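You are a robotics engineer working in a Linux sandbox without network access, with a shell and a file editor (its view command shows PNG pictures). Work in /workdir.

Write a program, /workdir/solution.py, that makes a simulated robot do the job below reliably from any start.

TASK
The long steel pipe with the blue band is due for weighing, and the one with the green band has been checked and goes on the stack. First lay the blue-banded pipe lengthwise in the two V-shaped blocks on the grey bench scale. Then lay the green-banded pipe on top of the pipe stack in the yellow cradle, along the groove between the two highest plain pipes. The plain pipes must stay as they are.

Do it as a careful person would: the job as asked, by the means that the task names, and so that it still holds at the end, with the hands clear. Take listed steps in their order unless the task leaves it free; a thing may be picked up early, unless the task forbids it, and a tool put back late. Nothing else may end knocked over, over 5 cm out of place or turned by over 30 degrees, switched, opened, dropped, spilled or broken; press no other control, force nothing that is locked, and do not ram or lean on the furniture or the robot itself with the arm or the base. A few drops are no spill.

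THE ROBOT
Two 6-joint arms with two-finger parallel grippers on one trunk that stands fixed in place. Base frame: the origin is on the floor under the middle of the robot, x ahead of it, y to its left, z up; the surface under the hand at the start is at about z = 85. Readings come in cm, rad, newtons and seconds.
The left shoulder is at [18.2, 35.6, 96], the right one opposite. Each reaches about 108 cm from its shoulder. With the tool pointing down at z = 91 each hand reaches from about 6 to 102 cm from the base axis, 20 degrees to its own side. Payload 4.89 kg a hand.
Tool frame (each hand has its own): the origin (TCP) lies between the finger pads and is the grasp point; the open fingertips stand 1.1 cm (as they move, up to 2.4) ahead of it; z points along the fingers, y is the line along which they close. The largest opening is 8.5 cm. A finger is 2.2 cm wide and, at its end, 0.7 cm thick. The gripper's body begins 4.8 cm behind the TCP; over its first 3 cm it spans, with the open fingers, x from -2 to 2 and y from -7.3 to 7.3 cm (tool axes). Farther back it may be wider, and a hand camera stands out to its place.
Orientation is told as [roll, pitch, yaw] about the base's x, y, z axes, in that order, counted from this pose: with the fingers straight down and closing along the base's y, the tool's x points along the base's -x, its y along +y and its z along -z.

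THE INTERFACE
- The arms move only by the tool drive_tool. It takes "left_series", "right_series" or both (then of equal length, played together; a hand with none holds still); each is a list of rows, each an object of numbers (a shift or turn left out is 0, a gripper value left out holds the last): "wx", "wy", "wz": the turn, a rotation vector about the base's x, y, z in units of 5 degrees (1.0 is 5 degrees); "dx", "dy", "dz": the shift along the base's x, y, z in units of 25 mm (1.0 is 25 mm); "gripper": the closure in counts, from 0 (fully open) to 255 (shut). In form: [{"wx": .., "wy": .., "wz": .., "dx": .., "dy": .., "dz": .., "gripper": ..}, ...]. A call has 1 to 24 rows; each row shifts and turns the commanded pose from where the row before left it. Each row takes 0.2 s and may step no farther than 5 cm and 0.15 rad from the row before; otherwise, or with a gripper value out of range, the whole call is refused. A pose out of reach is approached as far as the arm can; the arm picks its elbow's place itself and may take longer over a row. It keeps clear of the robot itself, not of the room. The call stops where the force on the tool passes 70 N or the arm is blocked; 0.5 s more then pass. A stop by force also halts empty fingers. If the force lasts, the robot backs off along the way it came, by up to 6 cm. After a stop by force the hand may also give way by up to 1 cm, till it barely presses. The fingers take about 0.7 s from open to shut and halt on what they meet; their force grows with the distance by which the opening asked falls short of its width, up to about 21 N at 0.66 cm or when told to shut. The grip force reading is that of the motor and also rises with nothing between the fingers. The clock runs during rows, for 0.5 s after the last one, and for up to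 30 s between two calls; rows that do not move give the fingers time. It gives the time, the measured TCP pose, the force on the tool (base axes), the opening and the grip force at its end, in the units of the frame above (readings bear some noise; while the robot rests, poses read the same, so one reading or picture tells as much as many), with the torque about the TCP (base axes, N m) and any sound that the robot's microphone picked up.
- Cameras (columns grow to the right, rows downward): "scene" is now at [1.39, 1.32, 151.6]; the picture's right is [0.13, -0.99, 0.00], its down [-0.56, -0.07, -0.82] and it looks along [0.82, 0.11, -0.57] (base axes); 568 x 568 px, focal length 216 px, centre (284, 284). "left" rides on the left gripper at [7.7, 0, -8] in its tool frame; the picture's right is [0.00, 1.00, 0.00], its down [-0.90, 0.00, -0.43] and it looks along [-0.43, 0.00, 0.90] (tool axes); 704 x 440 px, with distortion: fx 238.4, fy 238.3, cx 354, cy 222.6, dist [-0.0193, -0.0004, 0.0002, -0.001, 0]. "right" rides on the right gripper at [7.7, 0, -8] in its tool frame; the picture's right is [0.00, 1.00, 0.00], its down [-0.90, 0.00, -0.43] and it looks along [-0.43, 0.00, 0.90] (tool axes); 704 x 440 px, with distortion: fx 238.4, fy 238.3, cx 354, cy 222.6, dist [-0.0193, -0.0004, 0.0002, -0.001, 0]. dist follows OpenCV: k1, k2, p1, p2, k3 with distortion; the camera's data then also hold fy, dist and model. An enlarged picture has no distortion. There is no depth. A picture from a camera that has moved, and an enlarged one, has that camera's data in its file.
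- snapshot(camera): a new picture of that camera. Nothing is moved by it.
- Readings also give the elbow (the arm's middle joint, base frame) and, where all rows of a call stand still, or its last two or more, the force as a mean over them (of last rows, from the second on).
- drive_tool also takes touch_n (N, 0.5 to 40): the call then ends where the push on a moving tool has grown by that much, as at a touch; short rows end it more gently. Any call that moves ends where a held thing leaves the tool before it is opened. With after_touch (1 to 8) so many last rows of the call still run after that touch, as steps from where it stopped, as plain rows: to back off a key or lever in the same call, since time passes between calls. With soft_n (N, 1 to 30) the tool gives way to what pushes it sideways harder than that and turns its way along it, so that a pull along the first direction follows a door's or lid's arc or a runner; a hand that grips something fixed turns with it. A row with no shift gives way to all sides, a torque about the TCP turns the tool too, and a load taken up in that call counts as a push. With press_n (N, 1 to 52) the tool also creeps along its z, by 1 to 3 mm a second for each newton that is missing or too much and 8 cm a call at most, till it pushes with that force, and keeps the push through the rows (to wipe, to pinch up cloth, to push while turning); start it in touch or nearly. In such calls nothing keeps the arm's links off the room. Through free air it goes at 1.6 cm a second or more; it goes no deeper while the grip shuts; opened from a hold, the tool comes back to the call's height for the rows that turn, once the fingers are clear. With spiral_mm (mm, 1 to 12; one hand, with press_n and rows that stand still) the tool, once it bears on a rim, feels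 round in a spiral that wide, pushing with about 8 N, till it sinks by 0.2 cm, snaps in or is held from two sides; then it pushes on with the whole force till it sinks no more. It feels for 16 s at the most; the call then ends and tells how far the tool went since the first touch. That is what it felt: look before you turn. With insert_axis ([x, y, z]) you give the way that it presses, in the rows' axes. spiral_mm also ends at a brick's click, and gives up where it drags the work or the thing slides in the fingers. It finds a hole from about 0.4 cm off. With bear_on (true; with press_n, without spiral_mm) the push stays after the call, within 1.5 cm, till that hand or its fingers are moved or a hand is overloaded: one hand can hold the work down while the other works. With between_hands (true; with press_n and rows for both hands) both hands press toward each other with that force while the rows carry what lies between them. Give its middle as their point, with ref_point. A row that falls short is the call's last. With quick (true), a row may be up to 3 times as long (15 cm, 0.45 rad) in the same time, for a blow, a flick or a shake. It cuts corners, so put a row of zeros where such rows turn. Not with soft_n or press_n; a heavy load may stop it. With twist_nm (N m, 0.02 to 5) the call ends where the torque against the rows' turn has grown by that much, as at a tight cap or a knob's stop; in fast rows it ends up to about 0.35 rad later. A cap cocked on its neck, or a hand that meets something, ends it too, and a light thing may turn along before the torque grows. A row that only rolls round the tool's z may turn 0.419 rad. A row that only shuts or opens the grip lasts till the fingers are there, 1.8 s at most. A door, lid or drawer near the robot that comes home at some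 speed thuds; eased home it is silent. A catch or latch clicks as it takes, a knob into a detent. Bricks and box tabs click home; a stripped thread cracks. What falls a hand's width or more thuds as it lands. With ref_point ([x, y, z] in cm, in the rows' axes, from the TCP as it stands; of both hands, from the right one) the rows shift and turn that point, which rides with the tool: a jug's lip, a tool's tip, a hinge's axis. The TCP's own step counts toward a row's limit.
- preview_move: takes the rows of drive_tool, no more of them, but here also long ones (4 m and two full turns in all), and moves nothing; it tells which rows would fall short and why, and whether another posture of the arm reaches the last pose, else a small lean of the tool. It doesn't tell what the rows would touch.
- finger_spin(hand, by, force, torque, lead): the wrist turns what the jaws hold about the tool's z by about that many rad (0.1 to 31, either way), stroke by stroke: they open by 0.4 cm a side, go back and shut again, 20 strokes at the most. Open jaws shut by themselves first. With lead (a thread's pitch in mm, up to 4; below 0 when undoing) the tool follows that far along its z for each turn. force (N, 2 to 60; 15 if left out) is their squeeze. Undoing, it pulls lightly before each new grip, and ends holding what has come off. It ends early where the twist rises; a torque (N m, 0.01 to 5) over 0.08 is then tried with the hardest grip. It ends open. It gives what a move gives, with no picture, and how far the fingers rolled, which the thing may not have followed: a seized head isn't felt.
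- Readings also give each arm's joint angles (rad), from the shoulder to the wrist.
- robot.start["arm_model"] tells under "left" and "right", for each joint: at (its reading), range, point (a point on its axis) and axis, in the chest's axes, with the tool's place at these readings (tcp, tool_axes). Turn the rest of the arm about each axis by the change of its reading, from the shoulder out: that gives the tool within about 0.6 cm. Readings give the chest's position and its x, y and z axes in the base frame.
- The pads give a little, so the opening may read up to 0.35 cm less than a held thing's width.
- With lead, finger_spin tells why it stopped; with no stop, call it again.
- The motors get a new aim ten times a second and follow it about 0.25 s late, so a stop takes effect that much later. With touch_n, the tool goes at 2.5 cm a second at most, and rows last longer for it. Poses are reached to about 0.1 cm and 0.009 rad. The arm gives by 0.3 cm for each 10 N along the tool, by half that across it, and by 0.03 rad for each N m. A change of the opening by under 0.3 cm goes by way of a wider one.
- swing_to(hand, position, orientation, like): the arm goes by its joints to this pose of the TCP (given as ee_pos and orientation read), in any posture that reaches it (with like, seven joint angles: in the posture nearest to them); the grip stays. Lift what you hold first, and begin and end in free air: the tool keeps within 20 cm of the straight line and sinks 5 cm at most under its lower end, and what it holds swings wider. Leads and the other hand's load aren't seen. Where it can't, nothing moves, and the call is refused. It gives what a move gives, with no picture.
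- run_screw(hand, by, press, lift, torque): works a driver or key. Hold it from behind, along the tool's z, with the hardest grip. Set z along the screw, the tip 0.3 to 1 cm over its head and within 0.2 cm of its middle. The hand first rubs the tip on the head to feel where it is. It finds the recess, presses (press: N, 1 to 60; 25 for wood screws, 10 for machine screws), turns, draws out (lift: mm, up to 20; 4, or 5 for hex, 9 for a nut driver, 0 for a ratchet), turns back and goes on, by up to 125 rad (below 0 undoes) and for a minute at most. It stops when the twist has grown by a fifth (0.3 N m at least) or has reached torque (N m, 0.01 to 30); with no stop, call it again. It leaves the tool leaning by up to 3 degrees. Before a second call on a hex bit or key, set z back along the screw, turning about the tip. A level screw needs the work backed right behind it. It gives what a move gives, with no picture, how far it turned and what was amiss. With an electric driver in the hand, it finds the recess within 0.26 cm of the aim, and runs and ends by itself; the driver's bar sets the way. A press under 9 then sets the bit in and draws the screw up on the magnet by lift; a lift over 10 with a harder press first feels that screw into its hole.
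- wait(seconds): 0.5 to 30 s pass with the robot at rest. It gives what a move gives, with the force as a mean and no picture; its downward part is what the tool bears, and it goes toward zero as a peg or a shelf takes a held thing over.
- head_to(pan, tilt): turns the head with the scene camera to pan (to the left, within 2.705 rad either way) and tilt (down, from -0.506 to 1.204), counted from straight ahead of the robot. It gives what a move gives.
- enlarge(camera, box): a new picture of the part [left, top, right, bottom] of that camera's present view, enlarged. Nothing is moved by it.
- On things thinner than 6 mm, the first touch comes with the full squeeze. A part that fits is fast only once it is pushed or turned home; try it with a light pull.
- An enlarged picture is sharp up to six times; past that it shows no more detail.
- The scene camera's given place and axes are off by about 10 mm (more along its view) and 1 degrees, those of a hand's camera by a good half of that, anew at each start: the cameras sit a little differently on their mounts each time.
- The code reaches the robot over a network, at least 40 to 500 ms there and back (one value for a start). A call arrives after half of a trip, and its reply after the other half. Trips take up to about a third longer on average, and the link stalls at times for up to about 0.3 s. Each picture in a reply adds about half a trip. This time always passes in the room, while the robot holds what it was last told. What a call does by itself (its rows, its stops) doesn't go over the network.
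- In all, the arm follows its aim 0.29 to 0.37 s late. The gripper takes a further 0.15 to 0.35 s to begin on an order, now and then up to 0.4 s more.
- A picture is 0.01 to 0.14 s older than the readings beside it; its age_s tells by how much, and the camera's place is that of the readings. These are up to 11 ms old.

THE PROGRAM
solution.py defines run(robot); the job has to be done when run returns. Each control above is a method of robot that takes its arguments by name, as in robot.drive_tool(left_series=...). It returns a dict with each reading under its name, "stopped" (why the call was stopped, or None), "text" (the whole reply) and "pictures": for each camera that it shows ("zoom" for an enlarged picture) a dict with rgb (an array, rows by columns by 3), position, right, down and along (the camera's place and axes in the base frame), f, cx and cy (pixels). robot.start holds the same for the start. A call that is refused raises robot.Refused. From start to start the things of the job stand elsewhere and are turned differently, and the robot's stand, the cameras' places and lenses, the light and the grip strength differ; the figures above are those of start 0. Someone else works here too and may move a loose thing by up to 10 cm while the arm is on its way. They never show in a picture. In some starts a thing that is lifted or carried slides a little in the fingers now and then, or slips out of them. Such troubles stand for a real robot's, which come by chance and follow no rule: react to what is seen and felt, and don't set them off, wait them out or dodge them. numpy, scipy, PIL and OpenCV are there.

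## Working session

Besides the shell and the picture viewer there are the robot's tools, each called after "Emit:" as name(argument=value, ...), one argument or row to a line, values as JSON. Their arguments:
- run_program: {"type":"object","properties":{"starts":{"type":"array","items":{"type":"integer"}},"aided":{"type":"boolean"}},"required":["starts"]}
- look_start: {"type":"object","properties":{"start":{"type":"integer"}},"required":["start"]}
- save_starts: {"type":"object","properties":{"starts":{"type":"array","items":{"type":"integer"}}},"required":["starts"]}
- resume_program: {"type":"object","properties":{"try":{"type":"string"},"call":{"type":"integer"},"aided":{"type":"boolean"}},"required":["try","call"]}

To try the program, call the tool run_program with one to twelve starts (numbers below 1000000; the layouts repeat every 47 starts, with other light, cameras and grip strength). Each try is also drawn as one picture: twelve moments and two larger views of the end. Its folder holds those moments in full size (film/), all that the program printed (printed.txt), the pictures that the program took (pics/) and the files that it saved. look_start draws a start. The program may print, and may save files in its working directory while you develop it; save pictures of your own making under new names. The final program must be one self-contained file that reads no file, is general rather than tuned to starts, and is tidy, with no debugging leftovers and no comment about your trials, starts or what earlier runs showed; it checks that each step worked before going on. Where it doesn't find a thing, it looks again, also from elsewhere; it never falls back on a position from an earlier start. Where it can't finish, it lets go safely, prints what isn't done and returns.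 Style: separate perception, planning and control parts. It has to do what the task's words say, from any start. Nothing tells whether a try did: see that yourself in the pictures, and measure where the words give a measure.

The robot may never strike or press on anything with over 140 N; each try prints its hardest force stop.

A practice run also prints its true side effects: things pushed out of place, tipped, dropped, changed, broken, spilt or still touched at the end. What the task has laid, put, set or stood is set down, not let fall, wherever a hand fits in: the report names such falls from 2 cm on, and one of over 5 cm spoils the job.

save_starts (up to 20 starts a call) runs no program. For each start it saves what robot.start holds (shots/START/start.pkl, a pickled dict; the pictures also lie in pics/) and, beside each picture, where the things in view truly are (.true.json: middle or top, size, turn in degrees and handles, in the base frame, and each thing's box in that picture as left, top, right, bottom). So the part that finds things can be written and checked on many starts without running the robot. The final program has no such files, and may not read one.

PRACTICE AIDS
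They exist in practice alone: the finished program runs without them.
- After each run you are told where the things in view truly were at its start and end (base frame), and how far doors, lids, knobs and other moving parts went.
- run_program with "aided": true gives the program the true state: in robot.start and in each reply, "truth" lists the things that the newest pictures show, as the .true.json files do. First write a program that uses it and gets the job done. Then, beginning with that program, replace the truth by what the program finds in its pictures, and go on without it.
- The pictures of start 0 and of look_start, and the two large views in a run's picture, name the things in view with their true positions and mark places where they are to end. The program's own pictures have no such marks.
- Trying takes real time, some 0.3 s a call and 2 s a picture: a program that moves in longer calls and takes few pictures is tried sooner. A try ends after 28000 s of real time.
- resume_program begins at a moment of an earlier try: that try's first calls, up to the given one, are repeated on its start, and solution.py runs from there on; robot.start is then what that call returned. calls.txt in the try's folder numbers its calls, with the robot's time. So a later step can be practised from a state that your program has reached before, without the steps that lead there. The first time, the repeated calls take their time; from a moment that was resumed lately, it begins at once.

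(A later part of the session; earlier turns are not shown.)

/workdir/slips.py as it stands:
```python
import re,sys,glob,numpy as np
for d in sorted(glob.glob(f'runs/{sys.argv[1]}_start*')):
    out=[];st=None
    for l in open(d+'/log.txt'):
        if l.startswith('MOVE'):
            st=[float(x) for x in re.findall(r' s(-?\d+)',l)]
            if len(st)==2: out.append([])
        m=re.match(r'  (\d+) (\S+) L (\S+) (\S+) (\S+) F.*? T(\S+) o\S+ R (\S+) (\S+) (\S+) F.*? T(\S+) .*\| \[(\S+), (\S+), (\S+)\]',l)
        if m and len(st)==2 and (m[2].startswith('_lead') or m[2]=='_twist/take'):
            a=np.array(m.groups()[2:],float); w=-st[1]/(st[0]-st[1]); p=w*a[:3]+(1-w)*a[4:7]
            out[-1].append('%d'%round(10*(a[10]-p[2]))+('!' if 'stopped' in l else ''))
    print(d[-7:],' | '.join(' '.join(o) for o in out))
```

Emit:
run_program(
  starts=[9,10,27,43,14,28,30,31,33,45,46,13],
  aided=true,
)

```text
start 9: the program ran to its end; ended at 560 s after 226 calls; force stops 0; side effects: none; picture: runs/020_start9/film.png
truly, at the start (base frame, cm): blue-marked steel pipe middle [75.8, 40.0, 110.9], turned -90.0 degrees; scale cradle top [90.8, -50.6, 92.3], turned -90.0 degrees; green-marked steel pipe middle [79.8, -33.8, 92.6], turned -105.0 degrees; pipe stack top top [76.0, 40.0, 107.1], turned -90.0 degrees
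truly, at the end (base frame, cm): blue-marked steel pipe middle [87.1, -50.6, 96.2], turned 90.0 degrees; scale cradle top [90.8, -50.6, 92.3], turned -90.0 degrees; green-marked steel pipe middle [76.1, 40.0, 110.9], turned 90.0 degrees
truly, parts that move: gauge anvil slides from 0 (shut) to 62 (open) mm: -0 at the start, -0 to -0 on the way, -0 at the end; gauge power key slides from 0 (shut) to 4 (open) mm: -0 at the start, -0 to -0 on the way, -0 at the end; tare key slides from 0 (shut) to 4 (open) mm: -0 at the start, -0 to -0 on the way, -0 at the end; scale power key slides from 0 (shut) to 4 (open) mm: -0 at the start, -0 to -0 on the way, -0 at the end; degreaser spray trigger turns from 0 (shut) to 20 (open) degrees: -0 at the start, -0 to -0 on the way, -0 at the end; left bench drawer slides from 0 (shut) to 340 (open) mm: 0 at the start, 0 to 0 on the way, 0 at the end; deburrer hood turns from 0 (shut) to 100 (open) degrees: -0 at the start, -0 to -0 on the way, -0 at the end; wire wheel turns from 0 (shut) to 360 (open) degrees: 0 at the start, 0 to 0 on the way, 0 at the end
Done: the blue pipe lies in the scale's V-blocks and the green one on the stack.

start 10: the program ran to its end; ended at 620 s after 236 calls; force stops 0; side effects: none; picture: runs/020_start10/film.png
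truly, at the start (base frame, cm): blue-marked steel pipe middle [75.8, 40.0, 110.9], turned -90.0 degrees; scale cradle top [81.3, -50.5, 92.3], turned -90.0 degrees; green-marked steel pipe middle [58.7, -24.8, 93.5], turned 56.0 degrees; pipe stack top top [76.0, 40.0, 107.1], turned -90.0 degrees; gauge anvil middle [52.0, -30.0, 93.0], slid to -0.0 (shut 0.0, open 6.2)
truly, at the end (base frame, cm): blue-marked steel pipe middle [81.5, -50.5, 96.2], turned 90.0 degrees; scale cradle top [81.3, -50.5, 92.3], turned -90.0 degrees; green-marked steel pipe middle [76.4, 40.0, 110.9], turned -90.0 degrees
truly, parts that move: gauge anvil slides from 0 (shut) to 62 (open) mm: -0 at the start, -0 to -0 on the way, -0 at the end; tare key slides from 0 (shut) to 4 (open) mm: -0 at the start, -0 to -0 on the way, -0 at the end; gauge power key slides from 0 (shut) to 4 (open) mm: -0 at the start, -0 to -0 on the way, -0 at the end; scale power key slides from 0 (shut) to 4 (open) mm: -0 at the start, -0 to -0 on the way, -0 at the end; degreaser spray trigger turns from 0 (shut) to 20 (open) degrees: -0 at the start, -0 to -0 on the way, -0 at the end; left bench drawer slides from 0 (shut) to 340 (open) mm: 0 at the start, 0 to 0 on the way, 0 at the end; deburrer hood turns from 0 (shut) to 100 (open) degrees: -0 at the start, -0 to -0 on the way, -0 at the end; wire wheel turns from 0 (shut) to 360 (open) degrees: 0 at the start, 0 to 0 on the way, 0 at the end
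Done: the blue pipe lies in the scale's V-blocks and the green one on the stack.

start 27: the program ran to its end; ended at 557 s after 216 calls; force stops 0; side effects: none; picture: runs/020_start27/film.png
truly, at the start (base frame, cm): blue-marked steel pipe middle [75.8, 40.0, 110.9], turned -90.0 degrees; scale cradle top [78.2, -50.5, 92.3], turned -90.0 degrees; green-marked steel pipe middle [78.1, -30.0, 94.4], turned 90.0 degrees; gauge anvil middle [52.0, -30.0, 93.0], slid to -0.0 (shut 0.0, open 6.2)
truly, at the end (base frame, cm): blue-marked steel pipe middle [77.8, -50.5, 96.2], turned 90.0 degrees; scale cradle top [78.2, -50.5, 92.3], turned -90.0 degrees; green-marked steel pipe middle [76.3, 40.0, 110.9], turned -90.0 degrees
truly, parts that move: gauge anvil slides from 0 (shut) to 62 (open) mm: -0 at the start, -0 to -0 on the way, -0 at the end; gauge power key slides from 0 (shut) to 4 (open) mm: -0 at the start, -0 to -0 on the way, -0 at the end; tare key slides from 0 (shut) to 4 (open) mm: -0 at the start, -0 to -0 on the way, -0 at the end; scale power key slides from 0 (shut) to 4 (open) mm: -0 at the start, -0 to -0 on the way, -0 at the end; left bench drawer slides from 0 (shut) to 340 (open) mm: 0 at the start, 0 to 0 on the way, 0 at the end; deburrer hood turns from 0 (shut) to 100 (open) degrees: -0 at the start, -0 to -0 on the way, -0 at the end; wire wheel turns from 0 (shut) to 360 (open) degrees: 0 at the start, 0 to 0 on the way, 0 at the end; degreaser spray trigger turns from 0 (shut) to 20 (open) degrees: -0 at the start, -0 to -0 on the way, -0 at the end
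Done: the blue pipe lies in the scale's V-blocks and the green one on the stack.

start 43: the program ran to its end; ended at 534 s after 228 calls; force stops 2, the hardest at 70 N; side effects: none; picture: runs/020_start43/film.png
truly, at the start (base frame, cm): blue-marked steel pipe middle [80.8, 50.0, 110.9], turned -90.0 degrees; scale cradle top [79.0, -46.2, 92.3], turned -90.0 degrees; green-marked steel pipe middle [84.8, -20.0, 94.4], turned -90.0 degrees; pipe stack top top [81.0, 50.0, 107.1], turned -90.0 degrees; gauge anvil middle [57.0, -20.0, 93.0], slid to -0.0 (shut 0.0, open 6.2)
truly, at the end (base frame, cm): blue-marked steel pipe middle [79.6, -46.2, 96.2], turned 90.0 degrees; scale cradle top [79.0, -46.2, 92.3], turned -90.0 degrees; green-marked steel pipe middle [81.2, 50.0, 111.0], turned 90.0 degrees
truly, parts that move: gauge anvil slides from 0 (shut) to 62 (open) mm: -0 at the start, -0 to -0 on the way, -0 at the end; tare key slides from 0 (shut) to 4 (open) mm: -0 at the start, -0 to -0 on the way, -0 at the end; scale power key slides from 0 (shut) to 4 (open) mm: -0 at the start, -0 to -0 on the way, -0 at the end; gauge power key slides from 0 (shut) to 4 (open) mm: -0 at the start, -0 to -0 on the way, -0 at the end; deburrer hood turns from 0 (shut) to 100 (open) degrees: -0 at the start, -0 to -0 on the way, -0 at the end; left bench drawer slides from 0 (shut) to 340 (open) mm: 0 at the start, 0 to 0 on the way, 0 at the end; deburrer switch turns from -9 (shut) to 9 (open) degrees: -9 at the start, -9 to -9 on the way, -9 at the end; wire wheel turns from 0 (shut) to 360 (open) degrees: 0 at the start, 0 to 0 on the way, 0 at the end
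Done: the blue pipe lies in the scale's V-blocks and the green one on the stack.

start 14: the program ran to its end; ended at 748 s after 303 calls; force stops 2, the hardest at 70 N; side effects: none; picture: runs/020_start14/film.png
truly, at the start (base frame, cm): blue-marked steel pipe middle [75.8, 40.0, 110.9], turned -90.0 degrees; scale cradle top [63.7, -50.9, 92.3], turned -90.0 degrees; green-marked steel pipe middle [79.4, -34.5, 92.6], turned 116.0 degrees; pipe stack top top [76.0, 40.0, 107.1], turned -90.0 degrees; gauge anvil middle [52.0, -30.0, 93.0], slid to -0.0 (shut 0.0, open 6.2)
truly, at the end (base frame, cm): blue-marked steel pipe middle [64.0, -51.1, 96.2], turned 91.0 degrees; scale cradle top [63.6, -51.1, 92.3], turned -89.0 degrees; green-marked steel pipe middle [76.2, 40.0, 110.9], turned -90.0 degrees; tare key middle [49.3, -63.7, 89.6], slid to -0.0 (shut 0.0, open 0.4); scale power key middle [49.3, -67.7, 89.6], slid to -0.0 (shut 0.0, open 0.4)
truly, parts that move: gauge anvil slides from 0 (shut) to 62 (open) mm: -0 at the start, -0 to -0 on the way, -0 at the end; tare key slides from 0 (shut) to 4 (open) mm: -0 at the start, -0 to -0 on the way, -0 at the end; scale power key slides from 0 (shut) to 4 (open) mm: -0 at the start, -0 to -0 on the way, -0 at the end; gauge power key slides from 0 (shut) to 4 (open) mm: 3.3 at the start, -0 to 3.3 on the way, -0 at the end; degreaser spray trigger turns from 0 (shut) to 20 (open) degrees: -0 at the start, -0 to -0 on the way, -0 at the end; deburrer hood turns from 0 (shut) to 100 (open) degrees: -0 at the start, -0 to -0 on the way, -0 at the end; left bench drawer slides from 0 (shut) to 340 (open) mm: 0 at the start, 0 to 0 on the way, 0 at the end; deburrer switch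 turns from -9 (shut) to 9 (open) degrees: -9 at the start, -9 to -9 on the way, -9 at the end
Looking again: the arms cannot get at the green pipe.
Looking again: the pipe slipped out of a hand.
Looking again: the pipe slipped out of a hand.
Done: the blue pipe lies in the scale's V-blocks and the green one on the stack.

start 28: the program ran to its end; ended at 557 s after 218 calls; force stops 0; side effects: none; picture: runs/020_start28/film.png
truly, at the start (base frame, cm): blue-marked steel pipe middle [75.8, 45.0, 110.9], turned -90.0 degrees; scale cradle top [78.0, -45.5, 92.3], turned -90.0 degrees; green-marked steel pipe middle [79.3, -26.5, 95.5], turned 95.0 degrees; gauge anvil middle [52.0, -25.0, 93.0], slid to -0.0 (shut 0.0, open 6.2)
truly, at the end (base frame, cm): blue-marked steel pipe middle [78.1, -45.5, 96.2], turned 90.0 degrees; scale cradle top [78.0, -45.5, 92.3], turned -90.0 degrees; green-marked steel pipe middle [76.0, 45.0, 111.0], turned -90.0 degrees
truly, parts that move: gauge anvil slides from 0 (shut) to 62 (open) mm: -0 at the start, -0 to -0 on the way, -0 at the end; tare key slides from 0 (shut) to 4 (open) mm: -0 at the start, -0 to -0 on the way, -0 at the end; scale power key slides from 0 (shut) to 4 (open) mm: -0 at the start, -0 to -0 on the way, -0 at the end; gauge power key slides from 0 (shut) to 4 (open) mm: -0 at the start, -0 to -0 on the way, -0 at the end; left bench drawer slides from 0 (shut) to 340 (open) mm: 0 at the start, 0 to 0 on the way, 0 at the end; deburrer hood turns from 0 (shut) to 100 (open) degrees: -0 at the start, -0 to -0 on the way, -0 at the end; wire wheel turns from 0 (shut) to 360 (open) degrees: 0 at the start, 0 to 0 on the way, 0 at the end; degreaser spray trigger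 turns from 0 (shut) to 20 (open) degrees: -0 at the start, -0 to -0 on the way, -0 at the end
Done: the blue pipe lies in the scale's V-blocks and the green one on the stack.

start 30: the program ran to its end; ended at 589 s after 239 calls; force stops 1, the hardest at 70 N; side effects: none; picture: runs/020_start30/film.png
truly, at the start (base frame, cm): blue-marked steel pipe middle [75.8, 45.0, 110.9], turned -90.0 degrees; scale cradle top [74.0, -50.0, 92.3], turned -90.0 degrees; green-marked steel pipe middle [79.7, -29.1, 92.7], turned -110.0 degrees; pipe stack top top [76.0, 45.0, 107.1], turned -90.0 degrees; gauge anvil middle [52.0, -25.0, 93.0], slid to -0.0 (shut 0.0, open 6.2)
truly, at the end (base frame, cm): blue-marked steel pipe middle [73.6, -50.0, 96.2], turned 90.0 degrees; scale cradle top [74.0, -50.0, 92.3], turned -90.0 degrees; green-marked steel pipe middle [76.1, 45.0, 110.9], turned 90.0 degrees; tare key middle [59.5, -62.5, 89.6], slid to -0.0 (shut 0.0, open 0.4); scale power key middle [59.5, -66.5, 89.6], slid to -0.0 (shut 0.0, open 0.4)
truly, parts that move: gauge anvil slides from 0 (shut) to 62 (open) mm: -0 at the start, -0 to -0 on the way, -0 at the end; tare key slides from 0 (shut) to 4 (open) mm: -0 at the start, -0 to -0 on the way, -0 at the end; gauge power key slides from 0 (shut) to 4 (open) mm: -0 at the start, -0 to -0 on the way, -0 at the end; scale power key slides from 0 (shut) to 4 (open) mm: -0 at the start, -0 to -0 on the way, -0 at the end; degreaser spray trigger turns from 0 (shut) to 20 (open) degrees: -0 at the start, -0 to -0 on the way, -0 at the end; left bench drawer slides from 0 (shut) to 340 (open) mm: 0 at the start, 0 to 0 on the way, 0 at the end; deburrer hood turns from 0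 (shut) to 100 (open) degrees: -0 at the start, -0 to -0 on the way, -0 at the end; deburrer switch turns from -9 (shut) to 9 (open) degrees: -9 at the start, -9 to -9 on the way, -9 at the end
Looking again: the pipe slipped out of a hand.
Done: the blue pipe lies in the scale's V-blocks and the green one on the stack.

start 31: the program ran to its end; ended at 522 s after 203 calls; force stops 0; side effects: none; picture: runs/020_start31/film.png
truly, at the start (base frame, cm): blue-marked steel pipe middle [75.8, 45.0, 110.9], turned -90.0 degrees; scale cradle top [54.7, -45.5, 92.3], turned -90.0 degrees; green-marked steel pipe middle [72.3, -27.4, 90.6], turned -171.0 degrees; pipe stack top top [76.0, 45.0, 107.1], turned -90.0 degrees; gauge anvil middle [52.0, -25.0, 93.0], slid to -0.0 (shut 0.0, open 6.2)
truly, at the end (base frame, cm): blue-marked steel pipe middle [54.6, -45.5, 96.2], turned 90.0 degrees; scale cradle top [54.7, -45.5, 92.3], turned -90.0 degrees; green-marked steel pipe middle [76.2, 45.0, 111.0], turned 90.0 degrees; scale power key middle [40.3, -62.1, 89.6], slid to -0.0 (shut 0.0, open 0.4); tare key middle [40.3, -58.1, 89.6], slid to -0.0 (shut 0.0, open 0.4); bench scale middle [52.8, -52.0, 89.6], turned -90.0 degrees
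truly, parts that move: gauge anvil slides from 0 (shut) to 62 (open) mm: -0 at the start, -0 to -0 on the way, -0 at the end; tare key slides from 0 (shut) to 4 (open) mm: -0 at the start, -0 to -0 on the way, -0 at the end; scale power key slides from 0 (shut) to 4 (open) mm: -0 at the start, -0 to -0 on the way, -0 at the end; deburrer hood turns from 0 (shut) to 100 (open) degrees: -0 at the start, -0 to -0 on the way, -0 at the end; gauge power key slides from 0 (shut) to 4 (open) mm: -0 at the start, -0 to -0 on the way, -0 at the end; degreaser spray trigger turns from 0 (shut) to 20 (open) degrees: -0 at the start, -0 to -0 on the way, -0 at the end; left bench drawer slides from 0 (shut) to 340 (open) mm: 0 at the start, 0 to 0 on the way, 0 at the end; right bench drawer slides from 0 (shut) to 340 (open) mm: 0 at the start, 0 to 0 on the way, 0 at the end
Done: the blue pipe lies in the scale's V-blocks and the green one on the stack.

start 33: the program ran to its end; ended at 543 s after 214 calls; force stops 0; side effects: none; picture: runs/020_start33/film.png
truly, at the start (base frame, cm): blue-marked steel pipe middle [75.8, 50.0, 110.9], turned -90.0 degrees; scale cradle top [74.0, -49.0, 92.3], turned -90.0 degrees; green-marked steel pipe middle [76.3, -20.0, 94.4], turned -90.0 degrees; pipe stack top top [76.0, 50.0, 107.1], turned -90.0 degrees; gauge anvil middle [52.0, -20.0, 93.0], slid to -0.0 (shut 0.0, open 6.2)
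truly, at the end (base frame, cm): blue-marked steel pipe middle [74.2, -49.0, 96.2], turned 90.0 degrees; scale cradle top [74.0, -49.0, 92.3], turned -90.0 degrees; green-marked steel pipe middle [76.1, 50.0, 110.9], turned 90.0 degrees; tare key middle [59.5, -61.5, 89.6], slid to -0.0 (shut 0.0, open 0.4); scale power key middle [59.5, -65.5, 89.6], slid to -0.0 (shut 0.0, open 0.4); steel pipe middle [76.2, 53.8, 104.4], turned -90.0 degrees
truly, parts that move: gauge anvil slides from 0 (shut) to 62 (open) mm: -0 at the start, -0 to -0 on the way, -0 at the end; tare key slides from 0 (shut) to 4 (open) mm: -0 at the start, -0 to -0 on the way, -0 at the end; scale power key slides from 0 (shut) to 4 (open) mm: -0 at the start, -0 to -0 on the way, -0 at the end; gauge power key slides from 0 (shut) to 4 (open) mm: -0 at the start, -0 to -0 on the way, -0 at the end; deburrer hood turns from 0 (shut) to 100 (open) degrees: -0 at the start, -0 to -0 on the way, -0 at the end; degreaser spray trigger turns from 0 (shut) to 20 (open) degrees: -0 at the start, -0 to -0 on the way, -0 at the end; left bench drawer slides from 0 (shut) to 340 (open) mm: 0 at the start, 0 to 0 on the way, 0 at the end; deburrer switch turns from -9 (shut) to 9 (open) degrees: -9 at the start, -9 to -9 on the way, -9 at the end
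Done: the blue pipe lies in the scale's V-blocks and the green one on the stack.

start 45: the program ran to its end; ended at 572 s after 202 calls; force stops 0; side effects: none; picture: runs/020_start45/film.png
truly, at the start (base frame, cm): blue-marked steel pipe middle [75.8, 45.0, 110.9], turned -90.0 degrees; scale cradle top [74.0, -41.0, 92.3], turned -90.0 degrees; green-marked steel pipe middle [79.8, -25.0, 94.4], turned -90.0 degrees; pipe stack top top [76.0, 45.0, 107.1], turned -90.0 degrees; gauge anvil middle [52.0, -25.0, 93.0], slid to -0.0 (shut 0.0, open 6.2)
truly, at the end (base frame, cm): blue-marked steel pipe middle [74.0, -41.0, 96.2], turned 90.0 degrees; scale cradle top [74.0, -41.0, 92.3], turned -90.0 degrees; green-marked steel pipe middle [76.0, 45.0, 111.0], turned 90.0 degrees; scale power key middle [59.5, -57.5, 89.6], slid to -0.0 (shut 0.0, open 0.4); tare key middle [59.5, -53.5, 89.6], slid to -0.0 (shut 0.0, open 0.4)
truly, parts that move: gauge anvil slides from 0 (shut) to 62 (open) mm: -0 at the start, -0 to -0 on the way, -0 at the end; tare key slides from 0 (shut) to 4 (open) mm: -0 at the start, -0 to -0 on the way, -0 at the end; scale power key slides from 0 (shut) to 4 (open) mm: -0 at the start, -0 to -0 on the way, -0 at the end; gauge power key slides from 0 (shut) to 4 (open) mm: -0 at the start, -0 to -0 on the way, -0 at the end; left bench drawer slides from 0 (shut) to 340 (open) mm: 0 at the start, 0 to 0 on the way, 0 at the end; deburrer hood turns from 0 (shut) to 100 (open) degrees: -0 at the start, -0 to -0 on the way, -0 at the end; degreaser spray trigger turns from 0 (shut) to 20 (open) degrees: -0 at the start, -0 to -0 on the way, -0 at the end; deburrer switch turns from -9 (shut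) to 9 (open) degrees: -9 at the start, -9 to -9 on the way, -9 at the end
Done: the blue pipe lies in the scale's V-blocks and the green one on the stack.

start 46: the program ran to its end; ended at 563 s after 230 calls; force stops 0; side effects: none; picture: runs/020_start46/film.png
truly, at the start (base frame, cm): blue-marked steel pipe middle [80.8, 40.0, 110.9], turned -90.0 degrees; scale cradle top [93.9, -50.6, 92.3], turned -90.0 degrees; green-marked steel pipe middle [82.9, -33.5, 92.9], turned 39.0 degrees
truly, at the end (base frame, cm): blue-marked steel pipe middle [91.0, -50.6, 96.2], turned 90.0 degrees; green-marked steel pipe middle [81.3, 40.0, 110.9], turned -90.0 degrees
truly, parts that move: gauge anvil slides from 0 (shut) to 62 (open) mm: -0 at the start, -0 to -0 on the way, -0 at the end; gauge power key slides from 0 (shut) to 4 (open) mm: -0 at the start, -0 to -0 on the way, -0 at the end; tare key slides from 0 (shut) to 4 (open) mm: -0 at the start, -0 to -0 on the way, -0 at the end; scale power key slides from 0 (shut) to 4 (open) mm: -0 at the start, -0 to -0 on the way, -0 at the end; left bench drawer slides from 0 (shut) to 340 (open) mm: 0 at the start, 0 to 0 on the way, 0 at the end; deburrer hood turns from 0 (shut) to 100 (open) degrees: -0 at the start, -0 to -0 on the way, -0 at the end; degreaser spray trigger turns from 0 (shut) to 20 (open) degrees: -0 at the start, -0 to -0 on the way, -0 at the end; wire wheel turns from 0 (shut) to 360 (open) degrees: 0 at the start, 0 to 0 on the way, 0 at the end
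Done: the blue pipe lies in the scale's V-blocks and the green one on the stack.

start 13: the program ran to its end; ended at 578 s after 245 calls; force stops 0; side effects: none; picture: runs/020_start13/film.png
truly, at the start (base frame, cm): blue-marked steel pipe middle [80.8, 45.0, 110.9], turned -90.0 degrees; scale cradle top [79.0, -52.5, 92.3], turned -90.0 degrees; green-marked steel pipe middle [79.3, -23.9, 90.4], turned -20.0 degrees
truly, at the end (base frame, cm): blue-marked steel pipe middle [79.0, -52.5, 96.2], turned 90.0 degrees; scale cradle top [79.0, -52.5, 92.3], turned -90.0 degrees; green-marked steel pipe middle [81.4, 45.0, 110.9], turned -90.0 degrees
truly, parts that move: gauge anvil slides from 0 (shut) to 62 (open) mm: -0 at the start, -0 to -0 on the way, -0 at the end; tare key slides from 0 (shut) to 4 (open) mm: -0 at the start, -0 to -0 on the way, -0 at the end; scale power key slides from 0 (shut) to 4 (open) mm: -0 at the start, -0 to -0 on the way, -0 at the end; gauge power key slides from 0 (shut) to 4 (open) mm: -0 at the start, -0 to -0 on the way, -0 at the end; degreaser spray trigger turns from 0 (shut) to 20 (open) degrees: -0 at the start, -0 to -0 on the way, -0 at the end; left bench drawer slides from 0 (shut) to 340 (open) mm: 0 at the start, 0 to 0 on the way, 0 at the end; deburrer hood turns from 0 (shut) to 100 (open) degrees: -0 at the start, -0 to -0 on the way, -0 at the end; deburrer switch turns from -9 (shut) to 9 (open) degrees: -9 at the start, -9 to -9 on the way, -9 at the end
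Done: the blue pipe lies in the scale's V-blocks and the green one on the stack.
```

```bash
cd /workdir; python3 slips.py 020; grep -h LIFT runs/020*/log.txt | awk '{printf "%s/%s ",int($2),$3}'; echo; for n in 14 30; do grep "^MOVE.* r s\|_lead\|_twist/t\|_tighten\|_meet\|TROUBLE\|put_down\|leave\|SEE.*green" runs/020_start$n/log.txt | cut -c1-190 | awk '/^MOVE green/{n++} n>=1' | head -48; echo; done
```

```text
start10 8 7 7 8 9 7 | 9 8 9 5 1 0 | 10 9 6 2 1 | 9 10 9 6 1 2
start13 10 8 5 6 5 7 | 9 9 9 3 1 2 | 9 5 2 -2 -4 | 10 8 6 1 1
start14  | 9 7 4 -7 -35! | 10 9 8 2 2 | 7 6 2 2 0 0 | 9 3 3 3 -3! -192! | 9 9 9 8 8 8 | 10 9 9 6 1 0
start27 9 9 9 6 3 3 | 10 10 5 -2 -2 | 8 8 4 1 -3 -4 | 10 9 10 9 8 8
start28 9 9 9 9 9 8 | 10 10 9 8 7 7 | 9 9 8 9 8 8 | 9 9 9 9 8 9
start30 8 8 8 8 8 -17 | 9 8 4 2 1 2 | 8 6 6 6 7 6 | 9 8 8 5 2 1
start31 10 8 8 9 10 9 | 9 9 9 9 9 | 10 9 8 8 8 | 9 9 8 8 8
start33 9 7 7 8 6 5 | 10 8 0 0 1 | 9 8 7 7 3 3 | 9 9 8 7 5 4
start43 8 8 7 8 4! 3 3 | 10 9 6 3 4 | 9 8 8 7 6 5 | 9 9 6 0! -3 -3
start45 9 9 9 9 9 9 | 10 9 9 9 9 8 | 9 9 9 9 9 9 | 9 9 8 9 8 8
start46 9 9 9 9 9 9 | 10 8 7 7 8 | 8 7 7 6 6 6 | 10 8 7 6 5
_start9 9 9 9 7 4 5 | 10 10 4 1 1 | 10 8 8 6 4 5 | 10 9 7 3 3
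45/-0.35 46/0.4 46/0.53 46/-0.22 57/-1.02 47/-0.04 46/-0.42 45/0.36 45/-0.34 46/-0.11 54/2.81 46/-0.24 46/0.13 47/0.13 48/0.29 45/0.18 46/0.04 47/0.46 45/0.29 45/-0.47 47/0.28 46/0.24 48/0.28 46/0.37 45/-0.71 45/-0.01 45/0.19 46/-0.33 46/0.34 47/0.03 46/0.35 46/-0.06 41/-1.21 47/-0.24 45/0.78 46/-0.51 46/-0.21 46/-0.09 46/-0.16 46/-0.14 47/-0.2 48/0.17 46/-0.24 47/0.51 45/-0.04 46/-0.27 46/0.56 46/-0.11 48/0.36 45/0.0 
MOVE green f1.49 u6.6 l s13 l32 p7 f1 t0 r s-12 l20 p2 f1 t1 goal [74.28, -0.13, 88.8, -270.62, 0.0, -29.22] z [92.34, 110.34, 108.64, 98.44, 88.8]
TROUBLE the arms cannot get at the green pipe
  72 _twist/take L 65.3 40.0 109.9 F[-1, -3, 0] T2.7 o8.32 | [75.8, 40.0, 110.9]  
  75 _lead/slide L 61.3 40.0 109.9 F[14, -1, 0] T1.8 o8.41 | [71.9, 40.0, 110.9]  
  78 _lead/slide L 56.9 40.0 109.9 F[15, -5, 0] T1.7 o8.46 | [67.5, 40.0, 110.9]  
  81 _lead/slide L 52.4 40.0 109.9 F[15, -1, 0] T1.8 o8.46 | [63.1, 40.0, 110.9]  
  85 _twist/leave L 51.4 40.0 110.2 F[-1, -4, 0] T-0.3 o7.61 | [62.5, 40.0, 110.9]  
  87 leave/slide L 51.4 40.0 110.2 F[0, 0, 0] T-0.0 o8.53 | [62.5, 40.0, 110.9]  
  90 leave/slide L 51.3 40.1 117.5 F[-1, 0, 0] T0.0 o8.53 | [62.5, 40.0, 110.9]  
MOVE blue f0.00 u5.3 l s13 l8 p-0 f0 t0 r s-19 l29 p-1 f0 t1 goal [43.76, -2.41, 88.8, 87.09, 0.0, -11.6] z [110.9, 117.71, 97.0, 92.3, 88.8]
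  134 _twist/take L 75.5 40.1 110.0 F[-2, -4, 0] T2.2 o8.59 R 43.7 40.5 110.1 F[0, -4, -1] T-2.3 o8.51 | [62.5, 40.0, 110.9]  
  135 _twist/_tighten L 75.5 40.1 110.0 F[-2, -8, 1] T2.8 o8.59 R 43.7 40.4 110.1 F[3, 1, 0] T-2.4 o8.54 | [62.5, 40.0, 110.9]  
  137 _lead/carry L 75.6 38.1 112.6 F[1, 4, -31] T3.3 o8.59 R 43.9 38.4 113.0 F[0, -4, -15] T-2.5 o8.62 | [62.7, 38.1, 113.5]  
  138 _meet/carry L 75.6 38.0 113.2 F[0, 4, -32] T3.3 o8.59 R 43.9 38.3 113.3 F[0, -4, -15] T-2.5 o8.62 | [62.6, 38.0, 113.9]  
  140 _lead/carry L 75.7 35.4 117.2 F[0, 3, -31] T3.4 o8.59 R 43.9 35.5 117.0 F[0, -4, -16] T-2.6 o8.62 | [62.7, 35.3, 117.5]  
  144 _lead/carry L 64.0 3.6 96.5 F[-3, 4, -29] T3.5 o8.60 R 37.3 -13.8 96.4 F[3, -4, -17] T-2.3 o8.55 | [53.0, -3.5, 95.8]  
  147 _lead/carry L 50.8 9.4 94.8 F[0, 0, 0] T0.0 o6.07 R 39.9 -20.6 92.5 F[-3, -1, -24] T-1.0 o8.20 | [46.9, -3.4, 90.4] stopped in row 10 (left hand): the held thing left the tool; the com
  148 _twist/_tighten L 51.1 9.4 95.6 F[5, 2, 16] T-0.0 o0.00 R 39.7 -20.6 92.4 F[-7, 1, -27] T-2.5 o8.20 | [46.8, -3.3, 90.3]  
  150 _twist/_tighten L 51.0 9.3 95.6 F[3, 2, 17] T0.0 o0.00 R 39.7 -20.6 92.4 F[-6, 3, -27] T-2.7 o8.20 | [46.8, -3.4, 90.3]  
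  151 settle/put_down R 39.6 -20.6 91.0 F[-8, -3, -24] T-2.8 o8.23 | [46.8, -3.4, 89.5]  
  152 settle/put_down R 39.8 -20.5 89.7 F[-7, -2, -14] T-2.5 o8.30 | [47.1, -3.3, 88.8]  
  154 settle/put_down R 39.8 -20.5 89.7 F[-10, 1, 9] T-2.4 o8.30 | [47.1, -3.3, 88.8]  
  155 settle/put_down R 39.7 -20.5 89.7 F[-5, 1, -7] T-2.5 o8.30 | [47.1, -3.3, 88.8]  
  156 settle/put_down R 39.7 -20.5 89.7 F[-5, 0, 5] T-2.4 o8.30 | [47.1, -3.3, 88.8]  
  159 _twist/leave R 39.8 -20.5 89.6 F[0, 3, 3] T1.4 o7.84 | [47.2, -3.4, 88.8]  
  162 leave L 50.7 9.4 94.7 F[0, 0, -2] T-0.0 o8.50 R 39.8 -20.6 88.8 F[3, -2, -1] T0.1 o8.51 | [47.7, -3.6, 88.8]  
  164 leave L 50.2 9.5 102.2 F[0, 1, 0] T0.0 o8.50 R 42.0 -21.3 95.9 F[0, 1, 0] T0.0 o8.51 | [47.9, -3.7, 88.8]  
TROUBLE the pipe slipped out of a hand
MOVE blue f0.00 u4.4 l s14 l7 p0 f1 t1 r s-13 l-3 p0 f1 t0 goal [58.36, -50.84, 96.1, 180.34, 0.0, 29.07] z [88.8, 91.8, 100.84, 100.84, 96.1]
  230 _twist/take L 53.7 9.5 87.8 F[-3, -2, 0] T-2.8 o8.56 R 42.8 -15.2 87.8 F[-4, -1, -2] T2.6 o8.54 | [47.9, -3.7, 88.8]  
  233 _lead/carry L 53.9 9.5 90.9 F[2, -1, -23] T-3.1 o8.64 R 42.8 -15.1 91.0 F[-3, 0, -23] T2.4 o8.56 | [48.0, -3.6, 91.9]  
  236 _lead/carry L 31.2 -19.0 100.0 F[4, 7, -26] T-4.4 o8.64 R 45.6 -41.9 100.2 F[-5, -6, -22] T2.3 o8.65 | [39.1, -31.1, 100.9]  
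  239 _lead/carry L 44.5 -51.3 99.7 F[0, 5, -25] T-4.2 o8.68 R 71.3 -51.3 100.1 F[1, -6, -21] T2.3 o8.61 | [58.9, -51.2, 100.1]  
  240 _meet/_lay L 44.5 -51.4 100.1 F[-1, 8, -29] T-4.6 o8.68 R 71.3 -51.2 100.3 F[0, -8, -19] T2.0 o8.61 | [58.9, -51.1, 100.4]  
  243 _lead/_lay L 44.5 -51.4 97.2 F[-3, 9, -26] T-4.6 o8.68 R 71.3 -51.2 97.3 F[2, -8, -21] T2.0 o8.61 | [58.9, -51.1, 97.5]  
  253 _twist/leave L 44.3 -51.2 95.8 F[3, -9, 0] T-0.2 o7.65 R 71.2 -50.8 96.2 F[-1, 2, 2] T-0.0 o7.57 | [58.9, -50.9, 96.2]  
  256 leave L 44.3 -51.1 95.9 F[-1, 1, 0] T-0.0 o8.52 R 71.2 -50.7 96.3 F[0, -1, 1] T-0.0 o8.52 | [58.9, -50.9, 96.2]  
  258 leave L 44.4 -47.0 101.2 F[1, 1, 0] T-0.0 o8.52 R 71.2 -47.8 102.3 F[0, 0, 1] T0.0 o8.52 | [58.9, -50.9, 96.2]  
MOVE blue f0.00 u0.0 r s0 l0 p0 f0 t0 goal [63.77, -50.85, 96.1, 0.3, 0.0, 0.0] z [96.1, 96.1]
  296 _twist/take R 58.7 -50.9 95.2 F[2, 1, 0] T2.6 o8.30 | [58.9, -50.9, 96.2]  
  299 _lead/slide R 63.2 -50.9 95.2 F[-15, 0, 0] T2.2 o8.36 | [63.2, -50.9, 96.2]  
  304 _twist/leave R 64.6 -50.9 95.4 F[2, -2, 3] T-0.2 o7.63 | [64.0, -50.9, 96.2]  
  306 leave/slide R 64.5 -50.9 95.3 F[0, 0, 0] T-0.0 o8.56 | [64.0, -50.9, 96.2]  
  309 leave/slide R 64.4 -50.9 102.8 F[0, 0, 0] T0.0 o8.56 | [64.0, -50.9, 96.2]  
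SEE v32 green [[0.9, 1.0], [0.8, 0.9], [0.8, 0.9]] [79.47, -34.32, 92.5] [18.34, 9.1] err [0.07, 0.18, -0.1]
MOVE green f0.41 u8.1 l s2 l49 p2 f1 t0 r s-12 l15 p6 f1 t1 goal [46.65, 7.4, 88.8, -266.53, 0.0, -19.4] z [92.5, 110.49, 106.31, 92.19, 88.8]
  376 _twist/take L 77.6 -35.8 91.6 F[-6, 4, 1] T2.9 o8.60 R 90.6 -31.0 93.6 F[1, -4, 0] T-2.0 o8.54 | [79.3, -34.5, 92.6]  
  378 _twist/_tighten L 77.6 -35.8 91.7 F[-4, 3, 2] T2.8 o8.58 R 90.6 -31.0 93.6 F[1, -1, 0] T-2.1 o8.58 | [79.3, -34.5, 92.6]  

MOVE green f0.00 u3.6 l s19 l12 p-3 f1 t0 r s-7 l6 p4 f0 t1 goal [45.64, 10.06, 88.8, 92.83, 0.0, -9.09] z [92.85, 104.0, 95.45, 92.3, 88.8]
  390 _twist/take L 61.4 -22.7 95.3 F[-5, -2, 0] T1.6 o8.57 R 85.3 -31.3 90.7 F[0, 2, 0] T-2.0 o8.58 | [79.7, -29.1, 92.7]  
  391 _twist/_tighten L 61.3 -22.7 95.3 F[-7, 1, 6] T1.6 o8.57 R 85.3 -31.3 90.7 F[2, -1, 3] T-2.3 o8.65 | [79.8, -29.2, 92.7]  
  393 _twist/_tighten L 61.4 -22.7 95.3 F[-6, -6, 2] T1.9 o8.57 R 85.4 -31.4 90.7 F[4, -3, 5] T-2.6 o8.65 | [79.9, -29.2, 92.7]  
  394 _twist/_tighten L 61.3 -22.7 95.4 F[-5, -7, 2] T2.9 o8.66 R 85.5 -31.5 90.7 F[12, 1, -1] T-2.7 o8.65 | [79.9, -29.3, 92.7]  
  397 _lead/carry L 59.9 -22.6 98.1 F[-11, 5, -8] T2.5 o8.67 R 84.0 -31.4 93.0 F[10, -6, -38] T-2.8 o8.65 | [78.5, -29.3, 95.0]  
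  398 _meet/carry L 60.0 -22.6 98.5 F[-7, 5, -7] T2.5 o8.67 R 84.2 -31.3 93.8 F[8, -6, -40] T-3.0 o8.65 | [78.7, -29.2, 95.7]  
  400 _lead/carry L 55.9 -22.7 106.7 F[-11, 7, -8] T2.4 o8.67 R 80.0 -31.4 101.8 F[11, -6, -39] T-3.1 o8.65 | [74.5, -29.2, 103.7]  
  404 _lead/carry L 48.3 18.3 96.4 F[-8, 16, -10] T1.3 o8.61 R 63.8 -3.4 94.5 F[10, -16, -37] T-2.2 o8.65 | [60.3, 1.7, 95.6]  
  405 _twist/_tighten L 48.3 18.3 96.4 F[-8, 16, -8] T2.2 o8.61 R 63.8 -3.4 94.5 F[9, -16, -40] T-2.9 o8.65 | [60.4, 1.6, 95.5]  
  408 _lead/carry L 44.8 29.8 91.6 F[4, 15, -10] T1.8 o8.61 R 45.9 3.0 91.8 F[-3, -16, -36] T-3.0 o8.65 | [45.7, 9.1, 92.4]  
  410 _lead/_lay L 44.9 29.8 89.9 F[3, 18, -10] T2.0 o8.61 R 45.9 3.0 90.0 F[-3, -18, -36] T-2.8 o8.65 | [45.7, 9.1, 90.6]  
  420 _twist/leave L 45.0 30.4 89.3 F[-5, 5, 7] T-0.1 o4.99 R 45.8 3.0 88.2 F[1, -5, -9] T-0.9 o7.89 | [46.1, 8.8, 88.8] stopped in row 3 (left hand): the held thing left the tool; the comma
  424 leave L 44.9 30.4 89.4 F[0, -1, 1] T-0.0 o8.50 R 45.8 3.0 88.2 F[0, 0, 0] T-0.0 o8.52 | [46.2, 8.6, 88.8]  
  426 leave L 45.3 30.8 96.6 F[0, 0, 0] T-0.0 o8.50 R 45.3 3.8 95.9 F[0, 0, 0] T0.0 o8.52 | [46.2, 8.6, 88.8]  
SEE v32 green [[0.9, 1.0], [0.9, 1.0], [0.8, 1.0]] [46.31, 8.78, 89.09] [85.06, -0.04] err [0.11, 0.18, 0.29]
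MOVE green f0.00 u6.6 l s12 l-3 p-0 f0 t1 r s-18 l23 p-0 f0 t0 goal [61.75, 45.33, 110.9, -0.39, 0.0, 11.9] z [88.8, 96.02, 112.53, 113.9, 110.9]
  473 _twist/take L 47.4 20.8 87.9 F[2, -2, 0] T-2.3 o8.58 R 44.3 -9.4 88.0 F[-6, -2, -1] T2.2 o8.58 | [46.3, 8.6, 88.8]  
  475 _twist/_tighten L 47.4 20.8 88.0 F[2, -3, 1] T-2.5 o8.56 R 44.4 -9.4 88.1 F[-7, -2, 1] T2.5 o8.58 | [46.2, 8.6, 88.8]  
  477 _lead/carry L 47.4 20.8 90.9 F[2, 3, -24] T-2.5 o8.56 R 44.5 -9.4 90.9 F[-1, -3, -22] T2.3 o8.58 | [46.3, 8.6, 91.7]  
  479 _lead/carry L 47.3 20.8 95.2 F[3, 1, -24] T-2.7 o8.56 R 44.5 -9.4 95.3 F[-1, -1, -23] T2.4 o8.58 | [46.3, 8.6, 96.0]  
  482 _lead/carry L 63.1 22.9 111.8 F[0, 1, -22] T-3.4 o8.64 R 40.4 2.7 111.7 F[1, -1, -25] T4.2 o8.58 | [54.1, 14.8, 112.3]  
  486 _lead/carry L 73.9 45.4 113.2 F[4, 1, -20] T-3.2 o8.64 R 43.6 46.1 113.0 F[-5, 0, -26] T4.2 o8.64 | [61.8, 45.7, 113.3]  
  488 _lead/_lay L 73.9 45.5 112.0 F[4, -2, -23] T-3.4 o8.64 R 43.6 46.1 111.7 F[-5, -1, -24] T4.1 o8.64 | [61.8, 45.8, 112.0]  
  496 _twist/leave L 73.8 45.1 111.1 F[0, -3, -18] T-1.4 o7.85 R 44.0 45.5 110.9 F[-4, -5, -4] T0.8 o7.78 | [61.8, 45.2, 111.1] stopped in row 6 (right hand): the held thing left the tool; t
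  499 leave L 73.8 45.0 111.1 F[0, 0, 0] T0.0 o8.52 R 44.0 45.4 110.9 F[0, 0, -1] T0.0 o8.52 | [61.9, 45.0, 111.0]  
  502 leave L 73.7 43.9 118.4 F[0, 0, 1] T-0.0 o8.52 R 44.1 41.1 117.0 F[0, 0, 0] T-0.0 o8.52 | [61.9, 45.0, 111.0]  
SEE v34 green [[0.9, 1.0], [0.9, 0.9], [0.8, 0.9]] [61.99, 44.98, 110.99] [0.04, 0.25] err [0.09, -0.02, -0.01]
  536 _twist/take L 51.9 45.0 110.0 F[-2, -1, 1] T2.3 o8.36 | [61.9, 45.0, 111.0]  
  539 _lead/slide L 56.2 45.0 110.0 F[-15, -6, 0] T1.2 o8.46 | [66.1, 45.0, 110.9]  
  542 _lead/slide L 60.9 45.0 109.9 F[-15, -6, -2] T1.3 o8.42 | [70.8, 45.0, 110.9]  
  546 _lead/slide L 65.8 45.0 109.9 F[-12, -8, 0] T1.4 o8.42 | [75.7, 45.0, 110.9]  
  553 _twist/leave L 66.6 45.0 110.2 F[3, -4, 1] T-0.2 o7.59 | [76.1, 45.0, 110.9]  
  556 leave/slide L 66.6 45.0 110.2 F[0, 0, 0] T-0.0 o8.52 | [76.1, 45.0, 110.9]  
  559 leave/slide L 66.4 45.2 117.6 F[0, 0, -1] T-0.0 o8.52 | [76.1, 45.0, 110.9]  
SEE v36 green [[1.0, 1.0], [0.9, 0.9], [0.9, 1.0]] [76.16, 44.94, 111.03] [0.13, -0.3] err [0.06, -0.06, 0.13]
```

```bash
cd /workdir; ls; wc -l src/*.py dev.py; cat mk.sh; cat dev.py
```

```text
data
dbg.py
dev.py
e1.py
e2.py
e3.py
geo.py
kin.py
last.sh
lib.py
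mk.sh
mont.py
moved.py
pics
runs
shots
slips.py
solution.py
src
start0
t1.py
t2.py
t3.py
t4.py
t5.py
t6.py
tr.py
xlib.py
  160 src/10_head.py
  135 src/20_view.py
  123 src/25_find.py
  120 src/30_arm.py
   70 src/35_route.py
   71 src/38_site.py
  163 src/40_plan.py
   92 src/60_body.py
  208 src/65_hold.py
   62 src/70_eyes.py
  237 src/80_job.py
   31 dev.py
 1472 total
#!/bin/bash
cat src/[0-9]*.py dev.py $1 > solution.py

import pickle, time as _time
_LOG=open('log.txt','w'); _KEEP=[]; _T={}; _B=[None]
def log(*a):
    _LOG.write(' '.join(str(np.round(v,2).tolist()) if isinstance(v,(np.ndarray,float,np.floating)) else str(v) for v in a)+'\n'); _LOG.flush()
def _truth(state):
    for t in state.get('truth',[]): _T[t['name']]=t
def trace(body,steps,gripper,options):
    import inspect
    s=body.state; _truth(s); _B[0]=body
    names=[f.function for f in inspect.stack()[2:6] if f.function not in('nudge','follow','send','perform','advance_blue','advance_green')]
    if 'travel' in names and not s['stopped'] and 'out of reach' not in s['text']: return
    parts=[]
    for h in steps:
        p,ax=body.pose(h); parts.append('%s %s F%s T%.1f o%.2f'%(h[0].upper(),' '.join('%.1f'%v for v in p),np.round(body.force(h)).astype(int).tolist(),body.read(h,'wrist_torque')@ax[:,2],body.read(h,'opening')))
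    near=[t for n,t in _T.items() if 'marked' in n]; p=body.pose(list(steps)[0])[0]
    near=min(near,key=lambda t:norm(np.array(t['centre'])-p)) if near else None
    log('  %.0f'%s['time'],'/'.join(names[:2]),*parts,'|',near and near['centre'],(s['stopped'] or '')[:70],'OOR' if 'out of reach' in s['text'] else '')
def keep(hand,picture,spheres):
    p=dict(picture); p['rgb']=cv2.imencode('.png',p['rgb'])[1]
    pickle.dump((hand,p,spheres,dict(_T),_B[0].state['time']),open('view%03d.pkl'%len(_KEEP),'wb')); _KEEP.append(0)
def report(job,what=None):
    for c,p in job.pipes.items():
        t=_T.get(c+'-marked steel pipe')
        if what==c: log('SEE v%d'%len(_KEEP),c,np.array([x[-2:] for x in find_pipe.last]).round(1),*(('NONE',) if job.lost==c else (p.centre,course_of(p)[3:5]/DEG,'err',t and p.centre-t['centre'])))
    for n in('scale','gauge','cradle'):
        f=getattr(job,n)
        if what in(None,n): log('SEE v%d'%len(_KEEP),n,*(('NONE',) if f is None else (f.origin[:2],f.yaw/DEG)),_T.get('scale cradle',{}).get('top') if n=='scale' else '')
def log_move(colour,m):
    f,u=search.last
    log('MOVE',colour,'f%.2f u%.1f'%(m.faults,u[0]),*['%s s%.0f l%.0f p%.0f f%d t%d'%(h[0],g.station,g.lean/DEG,g.pitch/DEG,g.flip>0,g.twist>0) for h,g in m.grips.items()],'goal',m.corners[-1]/[1,1,1,DEG,DEG,DEG],'z',m.corners[:,2])
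```

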